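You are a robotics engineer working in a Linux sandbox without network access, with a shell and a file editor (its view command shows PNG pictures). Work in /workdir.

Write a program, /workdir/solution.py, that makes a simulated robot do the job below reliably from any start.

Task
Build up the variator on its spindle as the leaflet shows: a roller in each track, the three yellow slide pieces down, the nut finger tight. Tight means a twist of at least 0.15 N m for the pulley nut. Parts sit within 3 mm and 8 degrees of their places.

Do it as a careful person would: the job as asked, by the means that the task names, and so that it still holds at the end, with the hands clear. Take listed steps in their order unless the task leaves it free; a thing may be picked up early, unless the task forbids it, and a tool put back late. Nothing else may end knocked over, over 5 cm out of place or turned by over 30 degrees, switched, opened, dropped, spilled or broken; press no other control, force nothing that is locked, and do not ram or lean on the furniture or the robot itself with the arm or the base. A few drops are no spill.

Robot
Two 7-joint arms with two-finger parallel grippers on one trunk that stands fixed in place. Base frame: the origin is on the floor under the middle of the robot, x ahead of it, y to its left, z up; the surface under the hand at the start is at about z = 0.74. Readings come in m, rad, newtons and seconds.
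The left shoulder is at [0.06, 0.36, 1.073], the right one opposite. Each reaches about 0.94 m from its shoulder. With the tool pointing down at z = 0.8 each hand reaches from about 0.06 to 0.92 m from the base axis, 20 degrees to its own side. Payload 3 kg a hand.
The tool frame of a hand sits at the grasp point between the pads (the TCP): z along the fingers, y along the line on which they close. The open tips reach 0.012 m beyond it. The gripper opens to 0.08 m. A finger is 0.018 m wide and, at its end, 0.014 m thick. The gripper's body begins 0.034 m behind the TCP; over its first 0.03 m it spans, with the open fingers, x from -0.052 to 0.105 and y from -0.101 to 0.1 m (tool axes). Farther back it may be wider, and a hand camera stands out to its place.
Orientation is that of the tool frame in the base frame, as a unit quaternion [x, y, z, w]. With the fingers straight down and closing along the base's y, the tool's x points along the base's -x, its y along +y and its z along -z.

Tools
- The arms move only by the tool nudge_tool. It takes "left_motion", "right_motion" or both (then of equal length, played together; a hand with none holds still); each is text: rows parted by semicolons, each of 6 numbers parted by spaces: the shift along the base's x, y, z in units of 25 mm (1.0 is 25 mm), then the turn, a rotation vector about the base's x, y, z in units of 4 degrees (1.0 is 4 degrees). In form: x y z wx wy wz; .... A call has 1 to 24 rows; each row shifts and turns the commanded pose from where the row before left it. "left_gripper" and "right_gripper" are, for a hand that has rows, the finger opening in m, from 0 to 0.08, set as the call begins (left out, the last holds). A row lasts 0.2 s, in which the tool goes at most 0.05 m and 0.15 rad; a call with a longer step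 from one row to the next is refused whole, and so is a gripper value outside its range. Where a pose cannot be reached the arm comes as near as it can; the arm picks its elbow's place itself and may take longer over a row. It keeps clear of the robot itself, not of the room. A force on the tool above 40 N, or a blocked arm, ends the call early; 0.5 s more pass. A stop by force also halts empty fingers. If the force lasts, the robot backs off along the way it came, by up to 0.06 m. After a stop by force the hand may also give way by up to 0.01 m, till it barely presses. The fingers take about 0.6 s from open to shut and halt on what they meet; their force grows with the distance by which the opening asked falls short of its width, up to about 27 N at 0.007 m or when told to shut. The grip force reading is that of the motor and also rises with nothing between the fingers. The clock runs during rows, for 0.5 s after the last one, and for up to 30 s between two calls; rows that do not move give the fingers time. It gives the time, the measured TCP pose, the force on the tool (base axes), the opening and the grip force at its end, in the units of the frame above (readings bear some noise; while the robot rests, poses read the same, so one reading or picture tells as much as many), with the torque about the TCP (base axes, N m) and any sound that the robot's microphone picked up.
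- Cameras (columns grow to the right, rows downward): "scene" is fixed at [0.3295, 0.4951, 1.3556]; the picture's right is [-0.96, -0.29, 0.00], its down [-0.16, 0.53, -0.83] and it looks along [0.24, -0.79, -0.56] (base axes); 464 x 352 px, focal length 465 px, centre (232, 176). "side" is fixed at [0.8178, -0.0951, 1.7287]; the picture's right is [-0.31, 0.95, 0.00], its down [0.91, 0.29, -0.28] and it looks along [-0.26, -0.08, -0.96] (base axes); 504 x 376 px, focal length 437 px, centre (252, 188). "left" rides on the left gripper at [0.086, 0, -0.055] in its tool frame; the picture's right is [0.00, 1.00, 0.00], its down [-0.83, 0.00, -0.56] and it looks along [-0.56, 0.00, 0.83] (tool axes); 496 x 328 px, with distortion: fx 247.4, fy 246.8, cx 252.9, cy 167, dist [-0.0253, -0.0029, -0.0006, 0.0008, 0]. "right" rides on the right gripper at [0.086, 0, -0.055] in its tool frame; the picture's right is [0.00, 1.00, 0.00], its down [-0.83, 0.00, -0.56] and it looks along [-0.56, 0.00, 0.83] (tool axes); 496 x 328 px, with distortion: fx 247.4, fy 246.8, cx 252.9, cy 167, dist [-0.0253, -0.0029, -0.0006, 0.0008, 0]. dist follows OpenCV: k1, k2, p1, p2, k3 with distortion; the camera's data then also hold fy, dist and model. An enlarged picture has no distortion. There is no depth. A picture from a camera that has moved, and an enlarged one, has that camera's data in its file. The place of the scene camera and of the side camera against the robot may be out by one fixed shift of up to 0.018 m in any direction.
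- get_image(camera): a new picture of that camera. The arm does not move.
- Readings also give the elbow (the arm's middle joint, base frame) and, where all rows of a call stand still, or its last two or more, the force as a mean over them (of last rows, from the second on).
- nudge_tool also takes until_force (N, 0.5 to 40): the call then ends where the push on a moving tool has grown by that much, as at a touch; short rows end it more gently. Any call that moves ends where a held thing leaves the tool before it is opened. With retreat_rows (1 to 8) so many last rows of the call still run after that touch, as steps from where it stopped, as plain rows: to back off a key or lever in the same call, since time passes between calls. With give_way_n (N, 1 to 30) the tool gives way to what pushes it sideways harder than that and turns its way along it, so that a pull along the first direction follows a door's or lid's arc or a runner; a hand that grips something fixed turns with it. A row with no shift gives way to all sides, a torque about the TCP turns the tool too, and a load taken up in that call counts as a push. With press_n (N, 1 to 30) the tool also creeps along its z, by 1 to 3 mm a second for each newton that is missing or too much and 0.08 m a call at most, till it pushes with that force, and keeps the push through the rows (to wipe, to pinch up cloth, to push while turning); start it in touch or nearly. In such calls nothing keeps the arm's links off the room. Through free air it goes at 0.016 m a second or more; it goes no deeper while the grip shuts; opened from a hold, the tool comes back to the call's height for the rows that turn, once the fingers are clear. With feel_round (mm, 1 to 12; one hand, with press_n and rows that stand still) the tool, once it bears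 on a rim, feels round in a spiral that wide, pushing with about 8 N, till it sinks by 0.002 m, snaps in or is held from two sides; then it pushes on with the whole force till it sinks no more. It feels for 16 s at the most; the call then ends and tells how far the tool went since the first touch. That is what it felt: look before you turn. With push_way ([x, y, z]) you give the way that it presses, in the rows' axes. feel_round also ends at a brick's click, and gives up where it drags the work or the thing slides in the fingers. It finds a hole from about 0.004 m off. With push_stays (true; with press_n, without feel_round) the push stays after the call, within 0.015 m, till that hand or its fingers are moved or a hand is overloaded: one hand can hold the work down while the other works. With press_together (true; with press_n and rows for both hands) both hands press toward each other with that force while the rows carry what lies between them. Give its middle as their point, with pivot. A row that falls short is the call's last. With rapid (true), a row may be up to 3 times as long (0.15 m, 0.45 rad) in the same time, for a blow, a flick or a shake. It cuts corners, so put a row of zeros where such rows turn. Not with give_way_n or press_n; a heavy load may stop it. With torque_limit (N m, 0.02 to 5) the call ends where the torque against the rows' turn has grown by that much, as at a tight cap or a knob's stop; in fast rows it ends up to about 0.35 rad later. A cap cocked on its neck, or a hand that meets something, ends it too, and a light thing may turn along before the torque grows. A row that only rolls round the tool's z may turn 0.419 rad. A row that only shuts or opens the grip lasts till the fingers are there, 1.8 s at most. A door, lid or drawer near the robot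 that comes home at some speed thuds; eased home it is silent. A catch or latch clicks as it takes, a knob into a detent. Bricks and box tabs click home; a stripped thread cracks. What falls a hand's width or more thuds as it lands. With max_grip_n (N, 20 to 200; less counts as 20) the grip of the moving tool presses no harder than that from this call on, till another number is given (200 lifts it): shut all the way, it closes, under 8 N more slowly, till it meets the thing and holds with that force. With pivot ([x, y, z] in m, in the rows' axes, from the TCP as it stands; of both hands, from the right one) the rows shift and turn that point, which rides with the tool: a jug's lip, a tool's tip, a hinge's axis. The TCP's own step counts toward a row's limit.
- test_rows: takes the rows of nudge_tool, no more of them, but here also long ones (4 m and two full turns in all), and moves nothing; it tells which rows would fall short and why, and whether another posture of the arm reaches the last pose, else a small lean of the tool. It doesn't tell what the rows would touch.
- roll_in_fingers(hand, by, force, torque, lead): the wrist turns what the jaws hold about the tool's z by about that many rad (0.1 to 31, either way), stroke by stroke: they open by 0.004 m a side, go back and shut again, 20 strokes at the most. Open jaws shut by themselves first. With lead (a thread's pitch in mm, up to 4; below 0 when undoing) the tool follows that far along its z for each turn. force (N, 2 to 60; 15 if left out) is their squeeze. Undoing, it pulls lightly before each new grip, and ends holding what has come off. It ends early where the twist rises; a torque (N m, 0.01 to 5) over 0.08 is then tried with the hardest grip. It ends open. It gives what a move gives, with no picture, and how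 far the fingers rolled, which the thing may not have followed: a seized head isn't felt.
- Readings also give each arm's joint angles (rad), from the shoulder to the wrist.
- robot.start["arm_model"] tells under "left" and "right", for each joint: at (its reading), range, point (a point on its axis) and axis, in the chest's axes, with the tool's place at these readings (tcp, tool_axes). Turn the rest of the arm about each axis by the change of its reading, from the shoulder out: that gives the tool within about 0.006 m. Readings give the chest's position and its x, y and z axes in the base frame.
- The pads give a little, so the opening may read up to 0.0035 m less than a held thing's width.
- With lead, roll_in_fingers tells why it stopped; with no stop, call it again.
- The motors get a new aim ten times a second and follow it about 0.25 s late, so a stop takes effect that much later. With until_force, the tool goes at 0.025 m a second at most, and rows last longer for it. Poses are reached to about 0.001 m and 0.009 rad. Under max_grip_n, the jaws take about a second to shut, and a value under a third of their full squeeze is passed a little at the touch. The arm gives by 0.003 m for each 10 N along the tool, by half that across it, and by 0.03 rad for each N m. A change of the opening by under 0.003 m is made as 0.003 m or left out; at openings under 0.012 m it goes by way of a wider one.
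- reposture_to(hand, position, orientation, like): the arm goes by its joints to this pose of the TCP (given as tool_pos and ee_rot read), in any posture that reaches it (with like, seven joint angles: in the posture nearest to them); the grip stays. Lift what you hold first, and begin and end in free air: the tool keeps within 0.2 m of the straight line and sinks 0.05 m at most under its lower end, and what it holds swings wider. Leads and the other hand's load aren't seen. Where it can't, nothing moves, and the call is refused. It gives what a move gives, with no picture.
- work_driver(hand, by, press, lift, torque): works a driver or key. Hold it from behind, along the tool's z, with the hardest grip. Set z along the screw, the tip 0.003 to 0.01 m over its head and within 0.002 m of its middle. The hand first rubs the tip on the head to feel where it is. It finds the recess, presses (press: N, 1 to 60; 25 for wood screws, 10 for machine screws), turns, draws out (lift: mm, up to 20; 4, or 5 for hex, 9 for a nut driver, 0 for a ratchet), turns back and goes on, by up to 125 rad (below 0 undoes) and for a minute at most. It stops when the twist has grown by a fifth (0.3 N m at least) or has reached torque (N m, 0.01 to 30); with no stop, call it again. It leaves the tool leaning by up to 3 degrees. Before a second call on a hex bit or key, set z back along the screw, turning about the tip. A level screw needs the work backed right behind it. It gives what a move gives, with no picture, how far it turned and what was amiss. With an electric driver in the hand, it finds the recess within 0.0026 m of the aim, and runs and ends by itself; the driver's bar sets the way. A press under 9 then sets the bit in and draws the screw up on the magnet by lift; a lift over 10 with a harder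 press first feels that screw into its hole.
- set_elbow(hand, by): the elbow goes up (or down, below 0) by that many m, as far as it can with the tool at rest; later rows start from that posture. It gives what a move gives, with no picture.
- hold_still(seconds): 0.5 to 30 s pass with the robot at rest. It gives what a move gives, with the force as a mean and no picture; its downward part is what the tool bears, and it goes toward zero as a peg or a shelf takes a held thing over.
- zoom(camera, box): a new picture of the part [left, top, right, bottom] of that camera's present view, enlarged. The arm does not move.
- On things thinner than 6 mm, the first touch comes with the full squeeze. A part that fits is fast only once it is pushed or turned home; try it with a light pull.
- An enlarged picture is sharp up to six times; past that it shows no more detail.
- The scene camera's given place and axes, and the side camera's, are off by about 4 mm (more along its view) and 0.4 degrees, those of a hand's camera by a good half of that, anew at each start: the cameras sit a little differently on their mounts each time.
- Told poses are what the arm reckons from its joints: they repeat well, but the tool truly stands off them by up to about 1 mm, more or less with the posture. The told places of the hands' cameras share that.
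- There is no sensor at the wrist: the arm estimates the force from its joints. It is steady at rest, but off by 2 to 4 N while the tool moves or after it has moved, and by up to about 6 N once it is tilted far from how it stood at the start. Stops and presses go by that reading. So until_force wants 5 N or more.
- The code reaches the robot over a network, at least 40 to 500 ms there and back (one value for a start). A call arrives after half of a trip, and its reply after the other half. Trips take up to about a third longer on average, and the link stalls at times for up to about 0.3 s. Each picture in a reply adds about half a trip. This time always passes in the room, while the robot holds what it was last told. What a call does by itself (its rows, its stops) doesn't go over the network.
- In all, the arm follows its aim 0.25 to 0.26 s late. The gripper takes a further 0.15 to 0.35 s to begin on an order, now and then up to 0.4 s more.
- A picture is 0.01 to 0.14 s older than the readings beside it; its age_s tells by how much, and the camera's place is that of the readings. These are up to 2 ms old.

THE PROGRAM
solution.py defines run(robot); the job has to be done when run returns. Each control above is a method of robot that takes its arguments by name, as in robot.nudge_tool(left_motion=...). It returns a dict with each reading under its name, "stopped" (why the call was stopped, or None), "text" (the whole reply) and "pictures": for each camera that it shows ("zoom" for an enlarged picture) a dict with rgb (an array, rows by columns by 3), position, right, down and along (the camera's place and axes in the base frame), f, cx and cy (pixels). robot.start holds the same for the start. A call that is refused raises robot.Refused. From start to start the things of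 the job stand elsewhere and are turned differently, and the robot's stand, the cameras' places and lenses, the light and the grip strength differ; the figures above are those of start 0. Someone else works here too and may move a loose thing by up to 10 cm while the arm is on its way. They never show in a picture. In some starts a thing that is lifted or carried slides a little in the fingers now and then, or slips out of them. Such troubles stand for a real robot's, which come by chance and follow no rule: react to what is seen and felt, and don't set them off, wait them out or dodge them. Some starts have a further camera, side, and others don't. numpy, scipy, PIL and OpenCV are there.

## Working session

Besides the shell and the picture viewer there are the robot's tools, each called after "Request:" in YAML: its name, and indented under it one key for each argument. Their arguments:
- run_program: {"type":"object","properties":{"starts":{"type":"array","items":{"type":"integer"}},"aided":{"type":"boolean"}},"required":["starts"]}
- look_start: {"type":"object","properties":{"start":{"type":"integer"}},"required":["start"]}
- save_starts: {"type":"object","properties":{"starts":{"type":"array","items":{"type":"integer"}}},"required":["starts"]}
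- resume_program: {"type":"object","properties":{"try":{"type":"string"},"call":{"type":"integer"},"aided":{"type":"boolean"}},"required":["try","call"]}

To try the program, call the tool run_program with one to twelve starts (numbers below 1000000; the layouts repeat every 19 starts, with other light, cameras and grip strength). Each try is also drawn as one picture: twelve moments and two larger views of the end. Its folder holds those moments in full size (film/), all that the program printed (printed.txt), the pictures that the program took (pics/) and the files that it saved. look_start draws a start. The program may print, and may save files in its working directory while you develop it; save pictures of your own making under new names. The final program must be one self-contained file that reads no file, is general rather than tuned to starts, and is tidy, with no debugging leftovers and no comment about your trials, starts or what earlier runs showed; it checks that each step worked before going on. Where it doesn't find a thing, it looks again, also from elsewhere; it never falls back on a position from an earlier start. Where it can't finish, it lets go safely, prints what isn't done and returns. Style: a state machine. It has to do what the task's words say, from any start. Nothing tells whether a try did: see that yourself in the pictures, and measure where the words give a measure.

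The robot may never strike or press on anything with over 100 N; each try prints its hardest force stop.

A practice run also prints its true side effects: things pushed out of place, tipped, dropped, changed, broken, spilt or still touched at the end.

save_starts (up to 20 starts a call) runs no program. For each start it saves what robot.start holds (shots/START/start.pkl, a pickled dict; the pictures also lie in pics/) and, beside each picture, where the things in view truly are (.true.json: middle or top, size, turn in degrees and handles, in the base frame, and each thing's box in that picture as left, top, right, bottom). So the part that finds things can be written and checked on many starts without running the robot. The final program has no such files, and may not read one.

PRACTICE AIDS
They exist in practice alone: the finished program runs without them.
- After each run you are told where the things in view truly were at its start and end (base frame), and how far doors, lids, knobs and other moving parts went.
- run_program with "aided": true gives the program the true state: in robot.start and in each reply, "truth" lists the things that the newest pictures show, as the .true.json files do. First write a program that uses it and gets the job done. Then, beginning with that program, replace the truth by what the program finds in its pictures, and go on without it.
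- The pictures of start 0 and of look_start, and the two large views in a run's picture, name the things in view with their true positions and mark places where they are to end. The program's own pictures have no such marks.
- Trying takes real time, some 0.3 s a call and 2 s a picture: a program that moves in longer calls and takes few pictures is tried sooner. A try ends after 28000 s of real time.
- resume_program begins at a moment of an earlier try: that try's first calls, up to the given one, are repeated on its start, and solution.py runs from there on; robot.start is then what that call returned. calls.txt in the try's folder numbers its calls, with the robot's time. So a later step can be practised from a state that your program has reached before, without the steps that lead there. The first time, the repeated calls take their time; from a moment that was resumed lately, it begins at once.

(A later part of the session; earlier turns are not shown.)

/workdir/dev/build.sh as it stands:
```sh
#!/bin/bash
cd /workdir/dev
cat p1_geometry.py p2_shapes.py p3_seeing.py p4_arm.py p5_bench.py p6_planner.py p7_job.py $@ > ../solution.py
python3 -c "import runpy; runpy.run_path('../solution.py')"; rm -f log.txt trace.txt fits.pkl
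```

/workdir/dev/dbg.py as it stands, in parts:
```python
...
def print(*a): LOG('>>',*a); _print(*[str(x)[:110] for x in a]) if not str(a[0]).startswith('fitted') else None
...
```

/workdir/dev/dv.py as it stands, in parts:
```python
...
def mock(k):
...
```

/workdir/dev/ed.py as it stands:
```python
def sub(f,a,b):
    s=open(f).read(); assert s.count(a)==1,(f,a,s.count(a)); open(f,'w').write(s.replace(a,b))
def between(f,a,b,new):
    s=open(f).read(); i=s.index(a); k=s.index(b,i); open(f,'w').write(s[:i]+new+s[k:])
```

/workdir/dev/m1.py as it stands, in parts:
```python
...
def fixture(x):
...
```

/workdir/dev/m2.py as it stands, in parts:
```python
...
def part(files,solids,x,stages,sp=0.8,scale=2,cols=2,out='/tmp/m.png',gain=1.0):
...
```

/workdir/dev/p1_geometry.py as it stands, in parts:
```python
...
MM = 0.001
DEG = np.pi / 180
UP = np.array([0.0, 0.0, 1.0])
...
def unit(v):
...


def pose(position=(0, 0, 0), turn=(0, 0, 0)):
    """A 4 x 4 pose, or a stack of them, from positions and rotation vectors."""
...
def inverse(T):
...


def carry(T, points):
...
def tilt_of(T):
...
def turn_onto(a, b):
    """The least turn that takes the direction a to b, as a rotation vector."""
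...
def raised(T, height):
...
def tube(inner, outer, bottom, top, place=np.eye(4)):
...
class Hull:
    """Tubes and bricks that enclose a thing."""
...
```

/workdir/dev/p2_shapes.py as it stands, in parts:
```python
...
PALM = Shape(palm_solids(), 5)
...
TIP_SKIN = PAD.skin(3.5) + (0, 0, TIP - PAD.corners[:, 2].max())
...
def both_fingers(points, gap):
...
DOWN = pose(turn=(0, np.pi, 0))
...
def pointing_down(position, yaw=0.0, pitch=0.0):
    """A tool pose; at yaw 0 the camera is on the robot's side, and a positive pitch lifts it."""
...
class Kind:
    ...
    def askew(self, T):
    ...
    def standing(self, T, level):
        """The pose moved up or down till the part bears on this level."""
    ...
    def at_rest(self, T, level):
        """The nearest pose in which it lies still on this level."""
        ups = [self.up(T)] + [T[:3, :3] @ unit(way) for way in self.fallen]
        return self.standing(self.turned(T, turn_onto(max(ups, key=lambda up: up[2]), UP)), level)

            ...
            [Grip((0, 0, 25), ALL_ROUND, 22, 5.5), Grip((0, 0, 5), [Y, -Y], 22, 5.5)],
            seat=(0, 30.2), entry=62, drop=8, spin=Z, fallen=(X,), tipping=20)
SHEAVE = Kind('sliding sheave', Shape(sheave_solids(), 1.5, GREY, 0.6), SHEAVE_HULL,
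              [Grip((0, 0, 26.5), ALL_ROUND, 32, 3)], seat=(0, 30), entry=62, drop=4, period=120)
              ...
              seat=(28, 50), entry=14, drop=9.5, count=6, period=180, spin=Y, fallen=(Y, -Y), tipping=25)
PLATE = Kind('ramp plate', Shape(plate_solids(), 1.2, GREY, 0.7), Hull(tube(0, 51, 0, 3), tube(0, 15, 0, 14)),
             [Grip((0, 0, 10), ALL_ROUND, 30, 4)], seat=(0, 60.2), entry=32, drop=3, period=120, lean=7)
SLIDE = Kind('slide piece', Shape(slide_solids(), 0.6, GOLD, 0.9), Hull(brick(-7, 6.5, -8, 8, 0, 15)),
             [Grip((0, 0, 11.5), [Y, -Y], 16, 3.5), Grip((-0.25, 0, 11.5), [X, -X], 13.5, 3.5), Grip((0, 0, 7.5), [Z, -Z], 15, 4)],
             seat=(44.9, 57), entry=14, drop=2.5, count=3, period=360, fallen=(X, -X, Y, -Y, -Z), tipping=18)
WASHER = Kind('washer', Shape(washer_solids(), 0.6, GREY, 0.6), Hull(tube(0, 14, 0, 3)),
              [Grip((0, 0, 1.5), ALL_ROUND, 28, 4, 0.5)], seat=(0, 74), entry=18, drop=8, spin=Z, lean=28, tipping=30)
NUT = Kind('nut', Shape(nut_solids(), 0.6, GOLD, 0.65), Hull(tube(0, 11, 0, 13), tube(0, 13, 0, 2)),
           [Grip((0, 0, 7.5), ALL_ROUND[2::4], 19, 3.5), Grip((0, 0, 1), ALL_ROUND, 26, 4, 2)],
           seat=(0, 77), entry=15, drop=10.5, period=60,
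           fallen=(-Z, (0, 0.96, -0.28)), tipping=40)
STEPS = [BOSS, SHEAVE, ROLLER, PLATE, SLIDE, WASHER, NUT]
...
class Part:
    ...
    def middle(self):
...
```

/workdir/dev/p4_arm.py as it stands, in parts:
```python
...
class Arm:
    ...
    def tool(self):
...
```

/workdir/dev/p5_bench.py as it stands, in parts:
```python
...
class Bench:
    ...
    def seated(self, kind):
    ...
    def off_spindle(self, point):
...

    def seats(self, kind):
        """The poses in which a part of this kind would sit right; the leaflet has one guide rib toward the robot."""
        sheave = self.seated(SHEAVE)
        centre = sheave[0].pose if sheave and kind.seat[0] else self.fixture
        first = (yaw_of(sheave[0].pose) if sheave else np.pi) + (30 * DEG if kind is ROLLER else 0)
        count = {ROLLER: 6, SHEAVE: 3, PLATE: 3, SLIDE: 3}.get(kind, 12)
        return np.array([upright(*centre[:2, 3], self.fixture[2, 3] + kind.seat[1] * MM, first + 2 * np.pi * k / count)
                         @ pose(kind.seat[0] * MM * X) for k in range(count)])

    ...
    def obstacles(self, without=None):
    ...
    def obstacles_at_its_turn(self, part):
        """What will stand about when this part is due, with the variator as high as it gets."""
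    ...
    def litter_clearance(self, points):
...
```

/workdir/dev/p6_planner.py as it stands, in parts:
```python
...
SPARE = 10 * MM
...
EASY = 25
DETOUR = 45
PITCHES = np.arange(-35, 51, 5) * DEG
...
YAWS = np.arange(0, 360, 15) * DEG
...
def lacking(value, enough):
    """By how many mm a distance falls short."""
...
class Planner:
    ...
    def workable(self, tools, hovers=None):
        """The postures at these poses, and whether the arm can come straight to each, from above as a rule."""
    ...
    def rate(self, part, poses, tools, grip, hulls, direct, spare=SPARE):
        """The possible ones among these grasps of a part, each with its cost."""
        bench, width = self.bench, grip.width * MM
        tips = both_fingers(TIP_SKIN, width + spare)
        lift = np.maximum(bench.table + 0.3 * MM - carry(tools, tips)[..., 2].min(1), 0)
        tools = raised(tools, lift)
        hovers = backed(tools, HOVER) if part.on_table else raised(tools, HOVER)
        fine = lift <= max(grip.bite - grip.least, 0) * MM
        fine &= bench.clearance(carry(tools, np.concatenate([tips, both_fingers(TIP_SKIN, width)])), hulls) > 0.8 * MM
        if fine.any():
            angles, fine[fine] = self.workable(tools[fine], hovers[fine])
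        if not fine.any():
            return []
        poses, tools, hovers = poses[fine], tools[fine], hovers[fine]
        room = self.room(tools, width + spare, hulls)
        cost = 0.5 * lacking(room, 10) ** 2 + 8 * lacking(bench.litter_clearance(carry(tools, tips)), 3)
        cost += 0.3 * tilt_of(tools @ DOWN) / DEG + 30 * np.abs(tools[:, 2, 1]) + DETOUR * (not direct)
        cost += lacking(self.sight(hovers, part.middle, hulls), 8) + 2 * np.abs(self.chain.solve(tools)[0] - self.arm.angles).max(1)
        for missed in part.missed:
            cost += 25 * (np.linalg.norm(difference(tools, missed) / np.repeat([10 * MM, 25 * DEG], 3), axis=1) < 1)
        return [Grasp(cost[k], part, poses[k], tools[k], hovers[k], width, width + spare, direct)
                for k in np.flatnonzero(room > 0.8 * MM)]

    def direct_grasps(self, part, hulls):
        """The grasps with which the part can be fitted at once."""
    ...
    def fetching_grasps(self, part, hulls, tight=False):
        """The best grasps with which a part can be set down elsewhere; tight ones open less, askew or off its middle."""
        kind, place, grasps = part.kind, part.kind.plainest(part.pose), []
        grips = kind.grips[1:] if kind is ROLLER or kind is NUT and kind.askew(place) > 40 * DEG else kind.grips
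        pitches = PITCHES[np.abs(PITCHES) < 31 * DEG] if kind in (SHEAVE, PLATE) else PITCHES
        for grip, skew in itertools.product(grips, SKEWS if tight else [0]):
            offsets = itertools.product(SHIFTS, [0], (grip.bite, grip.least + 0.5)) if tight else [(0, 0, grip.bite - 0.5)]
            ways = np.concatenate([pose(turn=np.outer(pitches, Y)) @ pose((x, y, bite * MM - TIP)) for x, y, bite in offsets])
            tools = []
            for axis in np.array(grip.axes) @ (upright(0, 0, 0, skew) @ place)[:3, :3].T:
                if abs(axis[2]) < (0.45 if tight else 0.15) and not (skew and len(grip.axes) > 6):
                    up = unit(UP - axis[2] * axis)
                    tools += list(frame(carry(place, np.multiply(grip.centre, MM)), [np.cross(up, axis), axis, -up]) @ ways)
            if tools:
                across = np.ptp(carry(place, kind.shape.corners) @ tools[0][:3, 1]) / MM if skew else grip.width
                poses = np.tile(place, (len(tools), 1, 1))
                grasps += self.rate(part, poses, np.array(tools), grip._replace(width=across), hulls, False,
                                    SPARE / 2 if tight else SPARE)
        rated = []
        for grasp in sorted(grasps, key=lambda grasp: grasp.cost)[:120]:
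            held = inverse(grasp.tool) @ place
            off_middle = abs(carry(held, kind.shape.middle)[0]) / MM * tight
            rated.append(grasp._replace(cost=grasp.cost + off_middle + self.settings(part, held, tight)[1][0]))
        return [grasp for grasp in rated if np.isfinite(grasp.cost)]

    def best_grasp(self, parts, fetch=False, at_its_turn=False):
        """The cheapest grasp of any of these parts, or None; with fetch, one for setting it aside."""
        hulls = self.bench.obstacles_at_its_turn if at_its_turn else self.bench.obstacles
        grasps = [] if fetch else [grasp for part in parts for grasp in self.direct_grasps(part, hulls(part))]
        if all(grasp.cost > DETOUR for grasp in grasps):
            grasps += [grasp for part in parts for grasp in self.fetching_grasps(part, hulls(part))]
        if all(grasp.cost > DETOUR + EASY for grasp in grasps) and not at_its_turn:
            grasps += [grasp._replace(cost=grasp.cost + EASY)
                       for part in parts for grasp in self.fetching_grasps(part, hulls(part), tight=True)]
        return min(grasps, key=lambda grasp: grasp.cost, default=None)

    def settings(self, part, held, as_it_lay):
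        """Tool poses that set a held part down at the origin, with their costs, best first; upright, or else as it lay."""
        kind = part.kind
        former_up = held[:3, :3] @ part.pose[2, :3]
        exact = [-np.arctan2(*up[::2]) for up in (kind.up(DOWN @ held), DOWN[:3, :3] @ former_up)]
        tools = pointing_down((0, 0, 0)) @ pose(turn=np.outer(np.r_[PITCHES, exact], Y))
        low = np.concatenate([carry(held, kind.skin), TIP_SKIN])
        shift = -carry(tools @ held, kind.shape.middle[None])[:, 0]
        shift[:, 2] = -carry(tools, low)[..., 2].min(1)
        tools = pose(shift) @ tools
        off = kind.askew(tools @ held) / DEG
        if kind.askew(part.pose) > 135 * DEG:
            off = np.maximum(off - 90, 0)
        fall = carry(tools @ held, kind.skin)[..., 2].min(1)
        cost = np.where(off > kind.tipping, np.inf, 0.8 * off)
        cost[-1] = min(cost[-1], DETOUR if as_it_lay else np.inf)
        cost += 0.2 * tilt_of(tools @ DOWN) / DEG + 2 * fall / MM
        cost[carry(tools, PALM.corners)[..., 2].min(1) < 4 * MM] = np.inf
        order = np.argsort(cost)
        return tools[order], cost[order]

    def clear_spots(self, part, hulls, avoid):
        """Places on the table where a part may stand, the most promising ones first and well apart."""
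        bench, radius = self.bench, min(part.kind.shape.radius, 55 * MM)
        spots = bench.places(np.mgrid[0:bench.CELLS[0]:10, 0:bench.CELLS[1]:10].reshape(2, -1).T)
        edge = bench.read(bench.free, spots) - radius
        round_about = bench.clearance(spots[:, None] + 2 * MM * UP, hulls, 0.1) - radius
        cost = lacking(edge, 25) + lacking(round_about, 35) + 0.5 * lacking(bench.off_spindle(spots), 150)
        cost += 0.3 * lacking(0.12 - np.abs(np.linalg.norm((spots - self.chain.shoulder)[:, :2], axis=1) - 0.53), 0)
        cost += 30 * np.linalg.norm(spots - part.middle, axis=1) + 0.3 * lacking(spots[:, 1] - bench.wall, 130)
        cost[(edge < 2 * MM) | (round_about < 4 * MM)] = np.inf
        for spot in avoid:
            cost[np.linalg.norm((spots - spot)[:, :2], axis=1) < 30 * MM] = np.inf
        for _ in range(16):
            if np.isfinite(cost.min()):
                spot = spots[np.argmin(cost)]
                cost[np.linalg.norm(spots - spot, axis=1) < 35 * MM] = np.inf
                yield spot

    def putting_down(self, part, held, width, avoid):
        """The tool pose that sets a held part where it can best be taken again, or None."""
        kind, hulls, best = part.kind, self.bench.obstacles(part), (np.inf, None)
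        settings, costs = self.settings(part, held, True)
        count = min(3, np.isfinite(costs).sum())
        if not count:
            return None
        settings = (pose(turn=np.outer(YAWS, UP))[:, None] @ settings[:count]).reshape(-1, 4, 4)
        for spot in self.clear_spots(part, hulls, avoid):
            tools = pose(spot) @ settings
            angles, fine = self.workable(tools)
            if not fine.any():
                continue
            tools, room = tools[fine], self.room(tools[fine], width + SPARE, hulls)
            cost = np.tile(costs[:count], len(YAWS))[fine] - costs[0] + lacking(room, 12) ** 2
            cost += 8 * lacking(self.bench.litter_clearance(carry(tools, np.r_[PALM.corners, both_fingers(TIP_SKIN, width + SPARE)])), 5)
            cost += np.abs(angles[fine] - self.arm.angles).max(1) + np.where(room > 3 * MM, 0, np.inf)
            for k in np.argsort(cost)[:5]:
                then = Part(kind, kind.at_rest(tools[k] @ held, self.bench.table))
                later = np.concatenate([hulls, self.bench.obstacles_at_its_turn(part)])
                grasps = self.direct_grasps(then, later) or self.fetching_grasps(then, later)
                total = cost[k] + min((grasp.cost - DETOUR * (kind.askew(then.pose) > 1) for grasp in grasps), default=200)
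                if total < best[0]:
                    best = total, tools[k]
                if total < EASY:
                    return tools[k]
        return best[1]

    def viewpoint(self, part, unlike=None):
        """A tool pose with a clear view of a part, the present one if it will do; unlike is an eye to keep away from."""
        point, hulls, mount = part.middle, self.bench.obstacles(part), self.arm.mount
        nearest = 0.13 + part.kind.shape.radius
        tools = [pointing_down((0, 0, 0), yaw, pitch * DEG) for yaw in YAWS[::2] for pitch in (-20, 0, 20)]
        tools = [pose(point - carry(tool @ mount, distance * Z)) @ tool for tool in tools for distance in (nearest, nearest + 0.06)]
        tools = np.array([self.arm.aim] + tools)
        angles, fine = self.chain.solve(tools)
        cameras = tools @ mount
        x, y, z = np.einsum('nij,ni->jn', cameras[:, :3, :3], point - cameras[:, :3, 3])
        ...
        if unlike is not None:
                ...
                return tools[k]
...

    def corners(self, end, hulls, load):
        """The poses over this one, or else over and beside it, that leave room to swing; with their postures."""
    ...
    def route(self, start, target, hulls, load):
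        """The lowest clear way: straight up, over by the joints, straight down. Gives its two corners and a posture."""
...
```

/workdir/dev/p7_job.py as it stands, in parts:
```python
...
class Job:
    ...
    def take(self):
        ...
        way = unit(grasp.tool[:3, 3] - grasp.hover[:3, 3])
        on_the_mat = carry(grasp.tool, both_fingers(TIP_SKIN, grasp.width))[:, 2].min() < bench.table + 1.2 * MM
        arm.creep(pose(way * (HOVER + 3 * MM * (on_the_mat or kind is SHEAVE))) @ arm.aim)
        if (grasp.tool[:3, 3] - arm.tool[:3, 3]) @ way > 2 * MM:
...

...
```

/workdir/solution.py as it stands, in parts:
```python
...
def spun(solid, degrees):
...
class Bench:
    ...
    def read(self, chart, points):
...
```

Request:
run_program:
  starts: [3,8,9,10,11,12]

```text
start 3: the program crashed; ended at 257 s after 189 calls; force stops 0; side effects: va roller1 is still touched; picture: runs/028_start3/film.png
truly, at the start (base frame, m): pulley boss middle [0.594, -0.47, 0.755], turned -22.0 degrees; sliding sheave middle [0.709, -0.395, 0.76], turned 160.0 degrees; roller weight middle [0.471, -0.07, 0.749], turned 136.0 degrees; roller weight middle [0.496, -0.233, 0.749], turned -82.0 degrees; roller weight middle [0.524, -0.175, 0.749], turned 137.0 degrees; roller weight middle [0.804, -0.021, 0.749], turned 101.0 degrees; roller weight middle [0.453, -0.236, 0.749], turned -49.0 degrees; roller weight middle [0.563, -0.145, 0.749], turned 97.0 degrees; ramp plate middle [0.564, -0.327, 0.754], turned -85.0 degrees; slide piece middle [0.53, -0.235, 0.748], turned -131.0 degrees; slide piece middle [0.794, -0.162, 0.748], turned -89.0 degrees; slide piece middle [0.478, -0.129, 0.748], turned -121.0 degrees; pulley washer middle [0.741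, -0.197, 0.741], turned -57.0 degrees; pulley nut middle [0.539, -0.084, 0.747], turned 173.0 degrees; steel plate middle [0.49, 0.067, 0.751], turned -90.0 degrees; steel plate middle [0.615, 0.067, 0.751], turned -90.0 degrees
truly, at the end (base frame, m): pulley boss middle [0.633, -0.235, 0.785], turned 42.0 degrees; sliding sheave middle [0.634, -0.234, 0.79], turned 151.0 degrees; roller weight middle [0.634, -0.262, 0.79], turned 91.0 degrees; roller weight middle [0.496, -0.232, 0.78], turned -82.0 degrees; roller weight middle [0.658, -0.248, 0.79], turned 151.0 degrees; roller weight middle [0.804, -0.021, 0.749], turned 101.0 degrees; roller weight middle [0.658, -0.22, 0.79], turned 31.0 degrees; roller weight middle [0.633, -0.206, 0.79], turned 91.0 degrees; ramp plate middle [0.564, -0.327, 0.754], turned -85.0 degrees; slide piece middle [0.53, -0.235, 0.748], turned -131.0 degrees; slide piece middle [0.794, -0.162, 0.748], turned -89.0 degrees; slide piece middle [0.478, -0.129, 0.748], turned -121.0 degrees; pulley washer middle [0.741, -0.197, 0.741], turned -57.0 degrees; pulley nut middle [0.539, -0.084, 0.747], turned 173.0 degrees; steel plate middle [0.49, 0.067, 0.751], turned -90.0 degrees; steel plate middle [0.615, 0.067, 0.751], turned -90.0 degrees
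Traceback (most recent call last):
  File "solution.py", line 1882, in run
    Job(robot).run()
    ~~~~~~~~~~~~~~^^
  File "solution.py", line 1419, in run
    state = state()
  File "solution.py", line 1720, in set_aside
    tool = self.planner.putting_down(part, self.held, arm.gap, self.spots_taken)
  File "solution.py", line 1335, in putting_down
    later = np.concatenate([hulls, self.bench.obstacles_at_its_turn(part)])
ValueError: setting an array element with a sequence. The requested array has an inhomogeneous shape after 2 dimensions. The detected shape was (14, 2) + inhomogeneous part.

start 8: the program crashed; ended at 298 s after 221 calls; force stops 0; side effects: va roller5 is still touched; picture: runs/028_start8/film.png
truly, at the start (base frame, m): pulley boss middle [0.756, -0.143, 0.755], turned -60.0 degrees; sliding sheave middle [0.67, -0.514, 0.76], turned 133.0 degrees; roller weight middle [0.53, -0.183, 0.749], turned 109.0 degrees; roller weight middle [0.45, -0.275, 0.749], turned 25.0 degrees; roller weight middle [0.614, -0.218, 0.749], turned 90.0 degrees; roller weight middle [0.756, -0.344, 0.749], turned -14.0 degrees; roller weight middle [0.489, -0.366, 0.749], turned 134.0 degrees; roller weight middle [0.531, -0.26, 0.749], turned -80.0 degrees; ramp plate middle [0.491, -0.537, 0.747], turned 70.0 degrees; slide piece middle [0.802, -0.236, 0.748], turned -153.0 degrees; slide piece middle [0.539, -0.329, 0.748], turned -21.0 degrees; slide piece middle [0.722, -0.309, 0.748], turned 48.0 degrees; pulley washer middle [0.731, -0.235, 0.741], turned -119.0 degrees; pulley nut middle [0.457, -0.171, 0.747], turned 145.0 degrees; steel plate middle [0.615, 0.017, 0.751], turned -90.0 degrees; steel plate middle [0.49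, 0.017, 0.751], turned -90.0 degrees
truly, at the end (base frame, m): pulley boss middle [0.633, -0.285, 0.785], turned -114.0 degrees; sliding sheave middle [0.633, -0.285, 0.79], turned 152.0 degrees; roller weight middle [0.633, -0.257, 0.79], turned 92.0 degrees; roller weight middle [0.657, -0.271, 0.79], turned 32.0 degrees; roller weight middle [0.61, -0.3, 0.79], turned 32.0 degrees; roller weight middle [0.659, -0.298, 0.79], turned -28.0 degrees; roller weight middle [0.634, -0.313, 0.79], turned 92.0 degrees; roller weight middle [0.524, -0.261, 0.779], turned -80.0 degrees; ramp plate middle [0.491, -0.537, 0.747], turned 70.0 degrees; slide piece middle [0.802, -0.236, 0.748], turned -153.0 degrees; slide piece middle [0.539, -0.329, 0.748], turned -21.0 degrees; slide piece middle [0.722, -0.309, 0.748], turned 48.0 degrees; pulley washer middle [0.731, -0.235, 0.741], turned -119.0 degrees; pulley nut middle [0.457, -0.171, 0.747], turned 145.0 degrees; steel plate middle [0.49, 0.017, 0.751], turned -90.0 degrees; steel plate middle [0.615, 0.017, 0.751], turned -90.0 degrees
Traceback (most recent call last):
  File "solution.py", line 1882, in run
    Job(robot).run()
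    ~~~~~~~~~~~~~~^^
  File "solution.py", line 1419, in run
    state = state()
  File "solution.py", line 1720, in set_aside
    tool = self.planner.putting_down(part, self.held, arm.gap, self.spots_taken)
  File "solution.py", line 1335, in putting_down
    later = np.concatenate([hulls, self.bench.obstacles_at_its_turn(part)])
ValueError: setting an array element with a sequence. The requested array has an inhomogeneous shape after 2 dimensions. The detected shape was (14, 2) + inhomogeneous part.

start 9: the program crashed; ended at 101 s after 84 calls; force stops 0; side effects: va roller1 is still touched; picture: runs/028_start9/film.png
truly, at the start (base frame, m): pulley boss middle [0.523, -0.103, 0.755], turned -99.0 degrees; sliding sheave middle [0.55, -0.338, 0.76], turned -100.0 degrees; roller weight middle [0.311, -0.004, 0.749], turned -86.0 degrees; roller weight middle [0.387, -0.199, 0.749], turned -61.0 degrees; roller weight middle [0.679, -0.217, 0.749], turned -53.0 degrees; roller weight middle [0.399, -0.133, 0.749], turned 124.0 degrees; roller weight middle [0.631, -0.108, 0.749], turned -38.0 degrees; roller weight middle [0.304, -0.165, 0.749], turned 84.0 degrees; ramp plate middle [0.324, -0.281, 0.754], turned 86.0 degrees; slide piece middle [0.394, -0.007, 0.748], turned 168.0 degrees; slide piece middle [0.638, 0.007, 0.748], turned -54.0 degrees; slide piece middle [0.653, -0.308, 0.748], turned -25.0 degrees; pulley washer middle [0.574, -0.222, 0.741], turned -71.0 degrees; pulley nut middle [0.639, -0.063, 0.747], turned 57.0 degrees; steel plate middle [0.465, 0.117, 0.751], turned -90.0 degrees; steel plate middle [0.59, 0.117, 0.751], turned -90.0 degrees
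truly, at the end (base frame, m): pulley boss middle [0.483, -0.185, 0.785], turned -114.0 degrees; sliding sheave middle [0.55, -0.338, 0.76], turned -100.0 degrees; roller weight middle [0.311, -0.004, 0.749], turned -86.0 degrees; roller weight middle [0.387, -0.199, 0.78], turned -61.0 degrees; roller weight middle [0.679, -0.217, 0.749], turned -53.0 degrees; roller weight middle [0.399, -0.133, 0.749], turned 124.0 degrees; roller weight middle [0.631, -0.108, 0.749], turned -38.0 degrees; roller weight middle [0.304, -0.165, 0.749], turned 84.0 degrees; ramp plate middle [0.324, -0.281, 0.754], turned 86.0 degrees; slide piece middle [0.394, -0.007, 0.748], turned 168.0 degrees; slide piece middle [0.638, 0.007, 0.748], turned -54.0 degrees; slide piece middle [0.653, -0.308, 0.748], turned -25.0 degrees; pulley washer middle [0.574, -0.222, 0.741], turned -71.0 degrees; pulley nut middle [0.639, -0.063, 0.747], turned 57.0 degrees; friction plate middle [0.341, 0.343, 0.752], turned -90.0 degrees; steel plate middle [0.34, 0.117, 0.751], turned -90.0 degrees
Traceback (most recent call last):
  File "solution.py", line 1882, in run
    Job(robot).run()
    ~~~~~~~~~~~~~~^^
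  File "solution.py", line 1419, in run
    state = state()
  File "solution.py", line 1720, in set_aside
    tool = self.planner.putting_down(part, self.held, arm.gap, self.spots_taken)
  File "solution.py", line 1335, in putting_down
    later = np.concatenate([hulls, self.bench.obstacles_at_its_turn(part)])
ValueError: setting an array element with a sequence. The requested array has an inhomogeneous shape after 2 dimensions. The detected shape was (14, 2) + inhomogeneous part.

start 10: the program crashed; ended at 68 s after 66 calls; force stops 0; side effects: va boss is still touched; picture: runs/028_start10/film.png
truly, at the start (base frame, m): pulley boss middle [0.3, -0.263, 0.755], turned -4.0 degrees; sliding sheave middle [0.591, -0.353, 0.76], turned -46.0 degrees; roller weight middle [0.352, -0.21, 0.749], turned -98.0 degrees; roller weight middle [0.442, -0.305, 0.749], turned 73.0 degrees; roller weight middle [0.334, -0.043, 0.749], turned -24.0 degrees; roller weight middle [0.561, -0.091, 0.749], turned 59.0 degrees; roller weight middle [0.372, -0.095, 0.749], turned 25.0 degrees; roller weight middle [0.317, 0.011, 0.749], turned 151.0 degrees; ramp plate middle [0.365, -0.452, 0.747], turned -167.0 degrees; slide piece middle [0.624, -0.199, 0.748], turned 50.0 degrees; slide piece middle [0.278, -0.161, 0.748], turned 70.0 degrees; slide piece middle [0.545, -0.228, 0.748], turned 74.0 degrees; pulley washer middle [0.588, -0.143, 0.741], turned -104.0 degrees; pulley nut middle [0.398, -0.047, 0.747], turned 25.0 degrees; steel plate middle [0.465, 0.117, 0.751], turned -90.0 degrees; steel plate middle [0.59, 0.117, 0.751], turned -90.0 degrees
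truly, at the end (base frame, m): pulley boss middle [0.308, -0.261, 0.785], turned -4.0 degrees; sliding sheave middle [0.591, -0.353, 0.76], turned -46.0 degrees; roller weight middle [0.352, -0.21, 0.749], turned -98.0 degrees; roller weight middle [0.442, -0.305, 0.749], turned 73.0 degrees; roller weight middle [0.334, -0.043, 0.749], turned -24.0 degrees; roller weight middle [0.561, -0.091, 0.749], turned 59.0 degrees; roller weight middle [0.372, -0.095, 0.749], turned 25.0 degrees; roller weight middle [0.317, 0.011, 0.749], turned 151.0 degrees; ramp plate middle [0.365, -0.452, 0.747], turned -167.0 degrees; slide piece middle [0.624, -0.199, 0.748], turned 50.0 degrees; slide piece middle [0.278, -0.161, 0.748], turned 70.0 degrees; slide piece middle [0.545, -0.228, 0.748], turned 74.0 degrees; pulley washer middle [0.588, -0.143, 0.741], turned -104.0 degrees; pulley nut middle [0.398, -0.047, 0.747], turned 25.0 degrees; friction plate middle [0.341, 0.343, 0.752], turned -90.0 degrees; release bearing middle [0.34, 0.227, 0.745], turned -90.0 degrees
Traceback (most recent call last):
  File "solution.py", line 1882, in run
    Job(robot).run()
    ~~~~~~~~~~~~~~^^
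  File "solution.py", line 1419, in run
    state = state()
  File "solution.py", line 1720, in set_aside
    tool = self.planner.putting_down(part, self.held, arm.gap, self.spots_taken)
  File "solution.py", line 1335, in putting_down
    later = np.concatenate([hulls, self.bench.obstacles_at_its_turn(part)])
ValueError: setting an array element with a sequence. The requested array has an inhomogeneous shape after 2 dimensions. The detected shape was (14, 2) + inhomogeneous part.

start 11: the program crashed; ended at 101 s after 91 calls; force stops 0; side effects: va slider1 is still touched; picture: runs/028_start11/film.png
truly, at the start (base frame, m): pulley boss middle [0.471, -0.404, 0.757], turned 180.0 degrees; sliding sheave middle [0.664, -0.462, 0.76], turned -159.0 degrees; roller weight middle [0.712, -0.154, 0.749], turned 146.0 degrees; roller weight middle [0.678, -0.346, 0.749], turned 158.0 degrees; roller weight middle [0.49, -0.229, 0.749], turned 34.0 degrees; roller weight middle [0.445, -0.269, 0.749], turned -142.0 degrees; roller weight middle [0.533, -0.191, 0.749], turned 62.0 degrees; roller weight middle [0.735, -0.075, 0.749], turned -143.0 degrees; ramp plate middle [0.421, -0.495, 0.754], turned -176.0 degrees; slide piece middle [0.488, -0.169, 0.748], turned -4.0 degrees; slide piece middle [0.493, -0.303, 0.748], turned -128.0 degrees; slide piece middle [0.4, -0.071, 0.748], turned 161.0 degrees; pulley washer middle [0.728, -0.195, 0.741], turned -96.0 degrees; pulley nut middle [0.725, -0.326, 0.747], turned -80.0 degrees; steel plate middle [0.565, 0.017, 0.751], turned -90.0 degrees; clutch bolt middle [0.628, 0.123, 0.755], turned -90.0 degrees
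truly, at the end (base frame, m): pulley boss middle [0.583, -0.285, 0.785], turned -119.0 degrees; sliding sheave middle [0.664, -0.462, 0.76], turned -159.0 degrees; roller weight middle [0.712, -0.154, 0.749], turned 146.0 degrees; roller weight middle [0.678, -0.346, 0.749], turned 158.0 degrees; roller weight middle [0.49, -0.229, 0.749], turned 34.0 degrees; roller weight middle [0.445, -0.269, 0.749], turned -142.0 degrees; roller weight middle [0.533, -0.191, 0.749], turned 62.0 degrees; roller weight middle [0.735, -0.075, 0.749], turned -143.0 degrees; ramp plate middle [0.421, -0.495, 0.754], turned -176.0 degrees; slide piece middle [0.488, -0.169, 0.748], turned -4.0 degrees; slide piece middle [0.493, -0.303, 0.778], turned -128.0 degrees; slide piece middle [0.4, -0.071, 0.748], turned 161.0 degrees; pulley washer middle [0.728, -0.195, 0.741], turned -96.0 degrees; pulley nut middle [0.725, -0.326, 0.747], turned -80.0 degrees; steel plate middle [0.44, 0.017, 0.751], turned -90.0 degrees; steel plate middle [0.565, 0.017, 0.751], turned -90.0 degrees
Traceback (most recent call last):
  File "solution.py", line 1882, in run
    Job(robot).run()
    ~~~~~~~~~~~~~~^^
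  File "solution.py", line 1419, in run
    state = state()
  File "solution.py", line 1720, in set_aside
    tool = self.planner.putting_down(part, self.held, arm.gap, self.spots_taken)
  File "solution.py", line 1335, in putting_down
    later = np.concatenate([hulls, self.bench.obstacles_at_its_turn(part)])
ValueError: setting an array element with a sequence. The requested array has an inhomogeneous shape after 2 dimensions. The detected shape was (14, 2) + inhomogeneous part.

start 12: the program crashed; ended at 281 s after 220 calls; force stops 0; side effects: va roller5 is still touched; picture: runs/028_start12/film.png
truly, at the start (base frame, m): pulley boss middle [0.463, -0.004, 0.755], turned 12.0 degrees; sliding sheave middle [0.69, -0.358, 0.76], turned 118.0 degrees; roller weight middle [0.507, -0.085, 0.749], turned -119.0 degrees; roller weight middle [0.401, -0.152, 0.749], turned 135.0 degrees; roller weight middle [0.759, -0.059, 0.749], turned -9.0 degrees; roller weight middle [0.709, -0.064, 0.749], turned -40.0 degrees; roller weight middle [0.662, -0.246, 0.749], turned -26.0 degrees; roller weight middle [0.628, -0.1, 0.749], turned 170.0 degrees; ramp plate middle [0.503, -0.412, 0.753], turned 1.0 degrees; slide piece middle [0.385, -0.31, 0.748], turned 82.0 degrees; slide piece middle [0.481, -0.25, 0.748], turned -121.0 degrees; slide piece middle [0.454, -0.07, 0.748], turned -37.0 degrees; pulley washer middle [0.713, -0.17, 0.749], turned -94.0 degrees; pulley nut middle [0.557, -0.303, 0.747], turned 159.0 degrees; steel plate middle [0.44, 0.117, 0.751], turned -90.0 degrees; steel plate middle [0.565, 0.117, 0.751], turned -90.0 degrees
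truly, at the end (base frame, m): pulley boss middle [0.583, -0.185, 0.785], turned -9.0 degrees; sliding sheave middle [0.584, -0.185, 0.79], turned 149.0 degrees; roller weight middle [0.559, -0.199, 0.79], turned -151.0 degrees; roller weight middle [0.583, -0.213, 0.79], turned 89.0 degrees; roller weight middle [0.608, -0.171, 0.79], turned 29.0 degrees; roller weight middle [0.607, -0.2, 0.79], turned -31.0 degrees; roller weight middle [0.56, -0.17, 0.79], turned -31.0 degrees; roller weight middle [0.631, -0.09, 0.778], turned 170.0 degrees; ramp plate middle [0.503, -0.412, 0.753], turned 1.0 degrees; slide piece middle [0.385, -0.31, 0.748], turned 82.0 degrees; slide piece middle [0.481, -0.25, 0.748], turned -121.0 degrees; slide piece middle [0.454, -0.07, 0.748], turned -37.0 degrees; pulley washer middle [0.713, -0.17, 0.749], turned -94.0 degrees; pulley nut middle [0.557, -0.303, 0.747], turned 159.0 degrees; steel plate middle [0.69, 0.117, 0.751], turned -90.0 degrees; steel plate middle [0.565, 0.117, 0.751], turned -90.0 degrees
Traceback (most recent call last):
  File "solution.py", line 1882, in run
    Job(robot).run()
    ~~~~~~~~~~~~~~^^
  File "solution.py", line 1419, in run
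    state = state()
  File "solution.py", line 1720, in set_aside
    tool = self.planner.putting_down(part, self.held, arm.gap, self.spots_taken)
  File "solution.py", line 1335, in putting_down
    later = np.concatenate([hulls, self.bench.obstacles_at_its_turn(part)])
ValueError: setting an array element with a sequence. The requested array has an inhomogeneous shape after 2 dimensions. The detected shape was (14, 2) + inhomogeneous part.
```

```bash
cd /workdir/dev; cat > /tmp/e.py <<'EOF'
import sys; sys.path.insert(0,'.')
from ed import *
f='p6_planner.py'
sub(f,"np.concatenate([hulls, self.bench.obstacles_at_its_turn(part)])","hulls + self.bench.obstacles_at_its_turn(part)")
sub(f,"lift = np.maximum(bench.table + 0.3 * MM","lift = np.maximum(bench.floor(part) + 0.3 * MM")
sub(f,"            angles, fine[fine] = self.workable(tools[fine], hovers[fine])\n","            fine[fine] = self.workable(tools[fine], hovers[fine])[1]\n")
sub('p2_shapes.py',"Hull(tube(0, 51, 0, 3), tube(0, 15, 0, 14))","Hull(tube(0, 51, 0, 2), tube(0, 15, 0, 14))")
sub('p5_bench.py',"    def seats(self, kind):",'''    def floor(self, part):
        """The height down to which the fingertips can go beside a part."""
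        on_the_plate = self.seated(PLATE) and not part.on_table and self.off_spindle(part.middle) < 55 * MM
        return self.table + (PLATE.seat[1] + 3) * MM * bool(on_the_plate)

    def seats(self, kind):''')
f='p7_job.py'
sub(f,"on_the_mat = carry(grasp.tool, both_fingers(TIP_SKIN, grasp.width))[:, 2].min() < bench.table + 1.2 * MM","low = carry(grasp.tool, both_fingers(TIP_SKIN, grasp.width))[:, 2].min() < bench.floor(part) + 1.2 * MM")
sub(f,"(on_the_mat or kind is SHEAVE)","(low or kind is SHEAVE)")
EOF
python3 /tmp/e.py; cat > c2.py <<'EOF'
from dv import *
import time
rng=np.random.default_rng(0)
j=mock(7); b=j.bench; P=j.planner
keep=[p for p in b.parts]
for kind in STEPS:
  for way in (None,)+tuple(kind.fallen):
    for where in ('mat','plate') if kind in (SLIDE,WASHER,NUT) else ('mat',):
        b.parts=[p for p in keep if STEPS.index(p.kind)>STEPS.index(kind)]
        for kk in STEPS[:STEPS.index(kind)]:
            for s in (b.seats(kk) if kk.count>1 else b.seats(kk)[:1]): b.parts.append(Part(kk,s,seated=True))
        T=pose(turn=rng.uniform(0,6.3)*UP)@pose(turn=turn_onto(unit(way),UP) if way is not None else (0,0,0))
        T=kind.standing(T,b.table+(.0632 if where=='plate' else 0)); off=(-.03,-.16) if where=='mat' else (.033,0)
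        T=pose(np.r_[b.fixture[:2,3]+off-carry(T,kind.shape.middle)[:2],0])@T
        p=Part(kind,T,on_table=where=='mat'); b.parts.append(p); t=time.time(); out=[]
        for n in range(4):
            g=P.best_grasp([p],fetch=n==0 and way is None and where=='mat')
            if not g: out.append('NOGRASP'); break
            out.append(f"{'D' if g.direct else 'F'}{g.cost:.0f}/{tilt_of(g.tool@DOWN)/DEG:.0f}")
            if g.direct: break
            held=inverse(g.tool)@g.pose; tool=P.putting_down(p,held,g.width,[])
            if tool is None: out.append('NOPLACE'); break
            r=P.route(g.hover,raised(tool,.03),b.obstacles(p),carry(held,kind.skin))
            out.append(f"put{tilt_of(tool@DOWN)/DEG:.0f}:{kind.askew(tool@held)/DEG:.0f}"+('' if r else '(noroute)'))
            p.pose,p.on_table=kind.at_rest(tool@held,b.table),True
        print(kind.name,None if way is None else np.round(way,1).tolist(),where,' '.join(out),f't{time.time()-t:.0f}',flush=True)
EOF
python3 c2.py
```

```text
boss None mat F47/0 put0:0 D2/0 t0
boss [1.0, 0.0, 0.0] mat F96/25 put50:15(noroute) D2/0 t1
sliding sheave None mat F47/0 put0:0 D2/0 t0
roller None mat F49/0 put0:0 D2/0 t0
roller [0.0, 1.0, 0.0] mat F82/20 put20:90 F79/20 put20:90 F79/20 put20:90 F79/20 put20:90 t71
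roller [-0.0, -1.0, -0.0] mat F82/20 put20:90 F79/20 put20:90 F79/20 put20:90 F79/20 put20:90 t67
ramp plate None mat F47/0 put0:0 D2/0 t0
slide piece None mat F48/0 put0:0 D2/0 t0
slide piece None plate D4/0 t0
slide piece [1.0, 0.0, 0.0] mat F117/0 put0:90 F81/25 put25:90 F79/25 put25:90 F79/25 put25:90 t22
slide piece [1.0, 0.0, 0.0] plate F123/0 put0:90 F80/25 put25:90 F79/25 put25:90 F79/25 put25:90 t25
slide piece [-1.0, -0.0, -0.0] mat F117/0 put0:90 F84/25 put25:90 F81/25 put25:90 F80/25 put25:90 t23
slide piece [-1.0, -0.0, -0.0] plate F104/35 put40:15 D3/0 t3
slide piece [0.0, 1.0, 0.0] mat F80/25 put25:90(noroute) F78/25 put25:90 F78/25 put25:90 F78/25 put25:90 t22
slide piece [0.0, 1.0, 0.0] plate F121/0 put0:90 F78/25 put25:90 F78/25 put25:90 F78/25 put25:90 t23
slide piece [-0.0, -1.0, -0.0] mat F117/0 put0:90 F79/25 put25:90 F78/25 put25:90 F78/25 put25:90 t22
slide piece [-0.0, -1.0, -0.0] plate F95/35 put40:15 D6/0 t2
slide piece [-0.0, -0.0, -1.0] mat F117/0 put0:180 F117/0 put0:180 F117/0 put0:180 F117/0 put0:180 t20
slide piece [-0.0, -0.0, -1.0] plate F117/35 put40:105 F117/0 put0:90 F80/25 put25:90 F78/25 put25:90 t24
washer None mat F47/0 put0:0 D2/0 t0
washer None plate F113/0 put0:0 D2/0 t2
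nut None mat F47/0 put0:0 D2/0 t0
nut None plate F97/0 put0:0 D2/0 t4
nut [-0.0, -0.0, -1.0] mat F81/20 put45:115 F79/25 put40:115 F79/25 put40:115 F94/25 put45:36 t37
nut [-0.0, -0.0, -1.0] plate F100/35 put40:105 F80/20 put40:120 F80/20 put40:120 F96/25 put45:36 t43
nut [0.0, 1.0, -0.3] mat F117/0 put0:106 F95/45 put25:36 D2/0 t3
nut [0.0, 1.0, -0.3] plate NOGRASP t0
```

```bash
cd /workdir/dev; cat > /tmp/e.py <<'EOF'
import sys; sys.path.insert(0,'.')
from ed import *
f='p6_planner.py'
between(f,"        rated = []\n","    def best_grasp",'''        rated = []
        for grasp in sorted(grasps, key=lambda grasp: grasp.cost)[:60 if tight else 300]:
            held = inverse(grasp.tool) @ place
            setting = min(self.settings(part, held)[1][0], DETOUR if tight else np.inf)
            rated.append(grasp._replace(cost=grasp.cost + setting + tight * abs(carry(held, kind.shape.middle)[0]) / MM))
        return [grasp for grasp in rated if np.isfinite(grasp.cost)]

''')
between(f,"    def settings","    def clear_spots",'''    def settings(self, part, held, as_it_lay=False):
        """Tool poses that set a held part down at the origin, with their costs, best first.

        It is set upright; one that lies upside down is first laid on its side.
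        """
        kind = part.kind
        up = (DOWN @ held)[:3, :3] @ part.pose[2, :3] if as_it_lay else kind.up(DOWN @ held)
        exact = np.clip(-np.arctan2(up[0], up[2]), PITCHES[0], PITCHES[-1])
        tools = pointing_down((0, 0, 0)) @ pose(turn=np.outer([exact] if as_it_lay else np.r_[PITCHES, exact], Y))
        low = np.concatenate([carry(held, kind.skin), TIP_SKIN])
        shift = -carry(tools @ held, kind.shape.middle[None])[:, 0]
        shift[:, 2] = np.maximum(-carry(tools, low)[..., 2].min(1), 7 * MM - carry(tools, PALM.corners)[..., 2].min(1))
        tools = pose(shift) @ tools
        off, tipping = kind.askew(tools @ held) / DEG * (not as_it_lay), kind.tipping
        if kind.askew(part.pose) > 135 * DEG:
            off, tipping = np.maximum(off - 90, 0), min(tipping, 28)
        fall = carry(tools @ held, kind.skin)[..., 2].min(1)
        cost = np.where(off > tipping, np.inf, 0.8 * off + 0.2 * tilt_of(tools @ DOWN) / DEG + 2 * fall / MM)
        order = np.argsort(cost)
        return tools[order], cost[order]

''')
between(f,"    def putting_down","    def viewpoint",'''    def putting_down(self, part, held, width, avoid, as_it_lay=False):
        """The tool pose that sets a held part where it can best be taken again, or None."""
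        kind, bench, best = part.kind, self.bench, (np.inf, None)
        hulls, load = bench.obstacles(part), carry(held, kind.skin)
        settings, costs = self.settings(part, held, as_it_lay)
        count = min(3, np.isfinite(costs).sum())
        settings = (pose(turn=np.outer(YAWS, UP))[:, None] @ settings[:count]).reshape(-1, 4, 4)
        for spot in self.clear_spots(part, hulls, avoid) if count else []:
            tools = pose(spot) @ settings
            angles, fine = self.workable(tools)
            room = self.room(tools, width + SPARE, hulls)
            hand = carry(tools, np.concatenate([PALM.corners, both_fingers(TIP_SKIN, width + SPARE)]))
            cost = np.tile(costs[:count], len(YAWS)) - costs[0] + np.abs(angles - self.arm.angles).max(1)
            cost += 0.3 * lacking(room, 12) ** 2 + 8 * lacking(bench.litter_clearance(hand), 5)
            cost[~fine | (room < 3 * MM)] = np.inf
            for k in np.argsort(cost)[:4]:
                if cost[k] < best[0] and self.corners(raised(tools[k], 30 * MM), hulls, load):
                    total = cost[k] + self.retaking(Part(kind, kind.at_rest(tools[k] @ held, bench.table)), part)
                    best = min(best, (total, tools[k]), key=lambda choice: choice[0])
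            if best[0] < EASY:
                break
        return best[1] if best[1] is not None or as_it_lay else self.putting_down(part, held, width, avoid, True)

    def retaking(self, then, part):
        """How hard it will be to take a part again from where it then lies, beyond what the way it lies entails."""
        hulls = self.bench.obstacles(part) + self.bench.obstacles_at_its_turn(part)
        grasps = self.direct_grasps(then, hulls) or self.fetching_grasps(then, hulls)
        return min((grasp.cost for grasp in grasps), default=300) - 2 * DETOUR * (then.kind.askew(then.pose) > 1)

''')
f='p2_shapes.py'
sub(f,"fallen=(X,), tipping=20","fallen=(X,), tipping=23")
sub(f,"tipping=18","tipping=23")
sub(f,"tipping=40","tipping=48")
EOF
python3 /tmp/e.py; python3 c2.py
```

```text
boss None mat F47/0 put0:0 D2/0 t0
boss [1.0, 0.0, 0.0] mat F86/25 put45:20 D2/0 t1
sliding sheave None mat F47/0 put0:0 D2/0 t0
roller None mat F49/0 put0:0 D2/0 t0
roller [0.0, 1.0, 0.0] mat F83/25 put45:20 D2/0 t2
roller [-0.0, -1.0, -0.0] mat F83/25 put45:20 D2/0 t2
ramp plate None mat F47/0 put0:0 D2/0 t0
slide piece None mat F48/0 put0:0 D2/0 t0
slide piece None plate D4/0 t0
slide piece [1.0, 0.0, 0.0] mat F117/0 put0:90 F85/40 put30:20 D2/0 t2
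slide piece [1.0, 0.0, 0.0] plate F123/0 put0:90 F109/35 put35:20 D2/0 t4
slide piece [-1.0, -0.0, -0.0] mat F117/0 put0:90 F83/40 put30:20 D2/0 t2
slide piece [-1.0, -0.0, -0.0] plate F107/35 put45:10 D3/0 t2
slide piece [0.0, 1.0, 0.0] mat F83/25 put45:20(noroute) D3/0 t1
slide piece [0.0, 1.0, 0.0] plate F105/20 put50:20 D2/0 t2
slide piece [-0.0, -1.0, -0.0] mat F117/0 put0:90 F85/40 put30:20 D2/0 t2
slide piece [-0.0, -1.0, -0.0] plate F98/35 put45:10 D2/0 t2
slide piece [-0.0, -0.0, -1.0] mat F91/25 put45:110 F86/20 put50:20 D2/0 t2
slide piece [-0.0, -0.0, -1.0] plate F117/35 put40:105 F89/20 put50:20 D2/0 t4
washer None mat F47/0 put0:0 D2/0 t0
washer None plate F113/0 put0:0 D2/0 t2
nut None mat F47/0 put0:0 D2/0 t0
nut None plate F97/0 put0:0 D2/0 t4
nut [-0.0, -0.0, -1.0] mat F81/25 put45:110 F82/25 put45:110 F81/25 put45:110 F94/25 put40:41 t4
nut [-0.0, -0.0, -1.0] plate F103/35 put45:100 F81/20 put45:115 F83/20 put45:115 F102/15 put45:46 t5
nut [0.0, 1.0, -0.3] mat F99/35 put25:46 D2/0 t0
nut [0.0, 1.0, -0.3] plate NOGRASP t0
```

```bash
cd /workdir/dev; cat > /tmp/e.py <<'EOF'
import sys; sys.path.insert(0,'.')
from ed import *
sub('p2_shapes.py',"        ups = [self.up(T)] + [T[:3, :3] @ unit(way) for way in self.fallen]",
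"        ups = [self.up(T)] + [T[:3, :3] @ spun(unit(way), turn) for way in self.fallen for turn in range(0, 360, self.period or 360)]")
EOF
python3 /tmp/e.py; python3 c2.py | grep "nut\|roller"; python3 -m pyflakes --version; ./build.sh; python3 - <<'EOF'
import ast,builtins
src=open('/workdir/solution.py').read(); t=ast.parse(src)
names={n.id for n in ast.walk(t) if isinstance(n,ast.Name) and isinstance(n.ctx,ast.Load)}
st={n.id for n in ast.walk(t) if isinstance(n,ast.Name) and isinstance(n.ctx,ast.Store)}|{n.name for n in ast.walk(t) if isinstance(n,(ast.FunctionDef,ast.ClassDef))}|{a.arg for n in ast.walk(t) if isinstance(n,ast.arguments) for a in n.args+n.kwonlyargs+[x for x in (n.vararg,n.kwarg) if x]}
print('undefined',names-st-set(dir(builtins))); print('unused',st-names-{n.attr for n in ast.walk(t) if isinstance(n,ast.Attribute)})
EOF
./build.sh dbg.py
```

```text
roller None mat F49/0 put0:0 D2/0 t0
roller [0.0, 1.0, 0.0] mat F83/25 put45:20 D2/0 t2
roller [-0.0, -1.0, -0.0] mat F83/25 put45:20 D2/0 t2
nut None mat F47/0 put0:0 D2/0 t0
nut None plate F97/0 put0:0 D2/0 t4
nut [-0.0, -0.0, -1.0] mat F81/25 put45:110 F94/25 put40:41 D2/0 t2
nut [-0.0, -0.0, -1.0] plate F103/35 put45:100 F103/15 put45:46 D2/0 t3
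nut [0.0, 1.0, -0.3] mat F99/35 put25:46 D2/0 t1
nut [0.0, 1.0, -0.3] plate NOGRASP t0
undefined {'np', 'dataclass', 'namedtuple', 'refusal', 'itertools', 'setback', 'field', 'Rotation', 'cached_property', 'cv2'}
unused {'_', '__init__', '__post_init__'}
python3.13: No module named pyflakes
```

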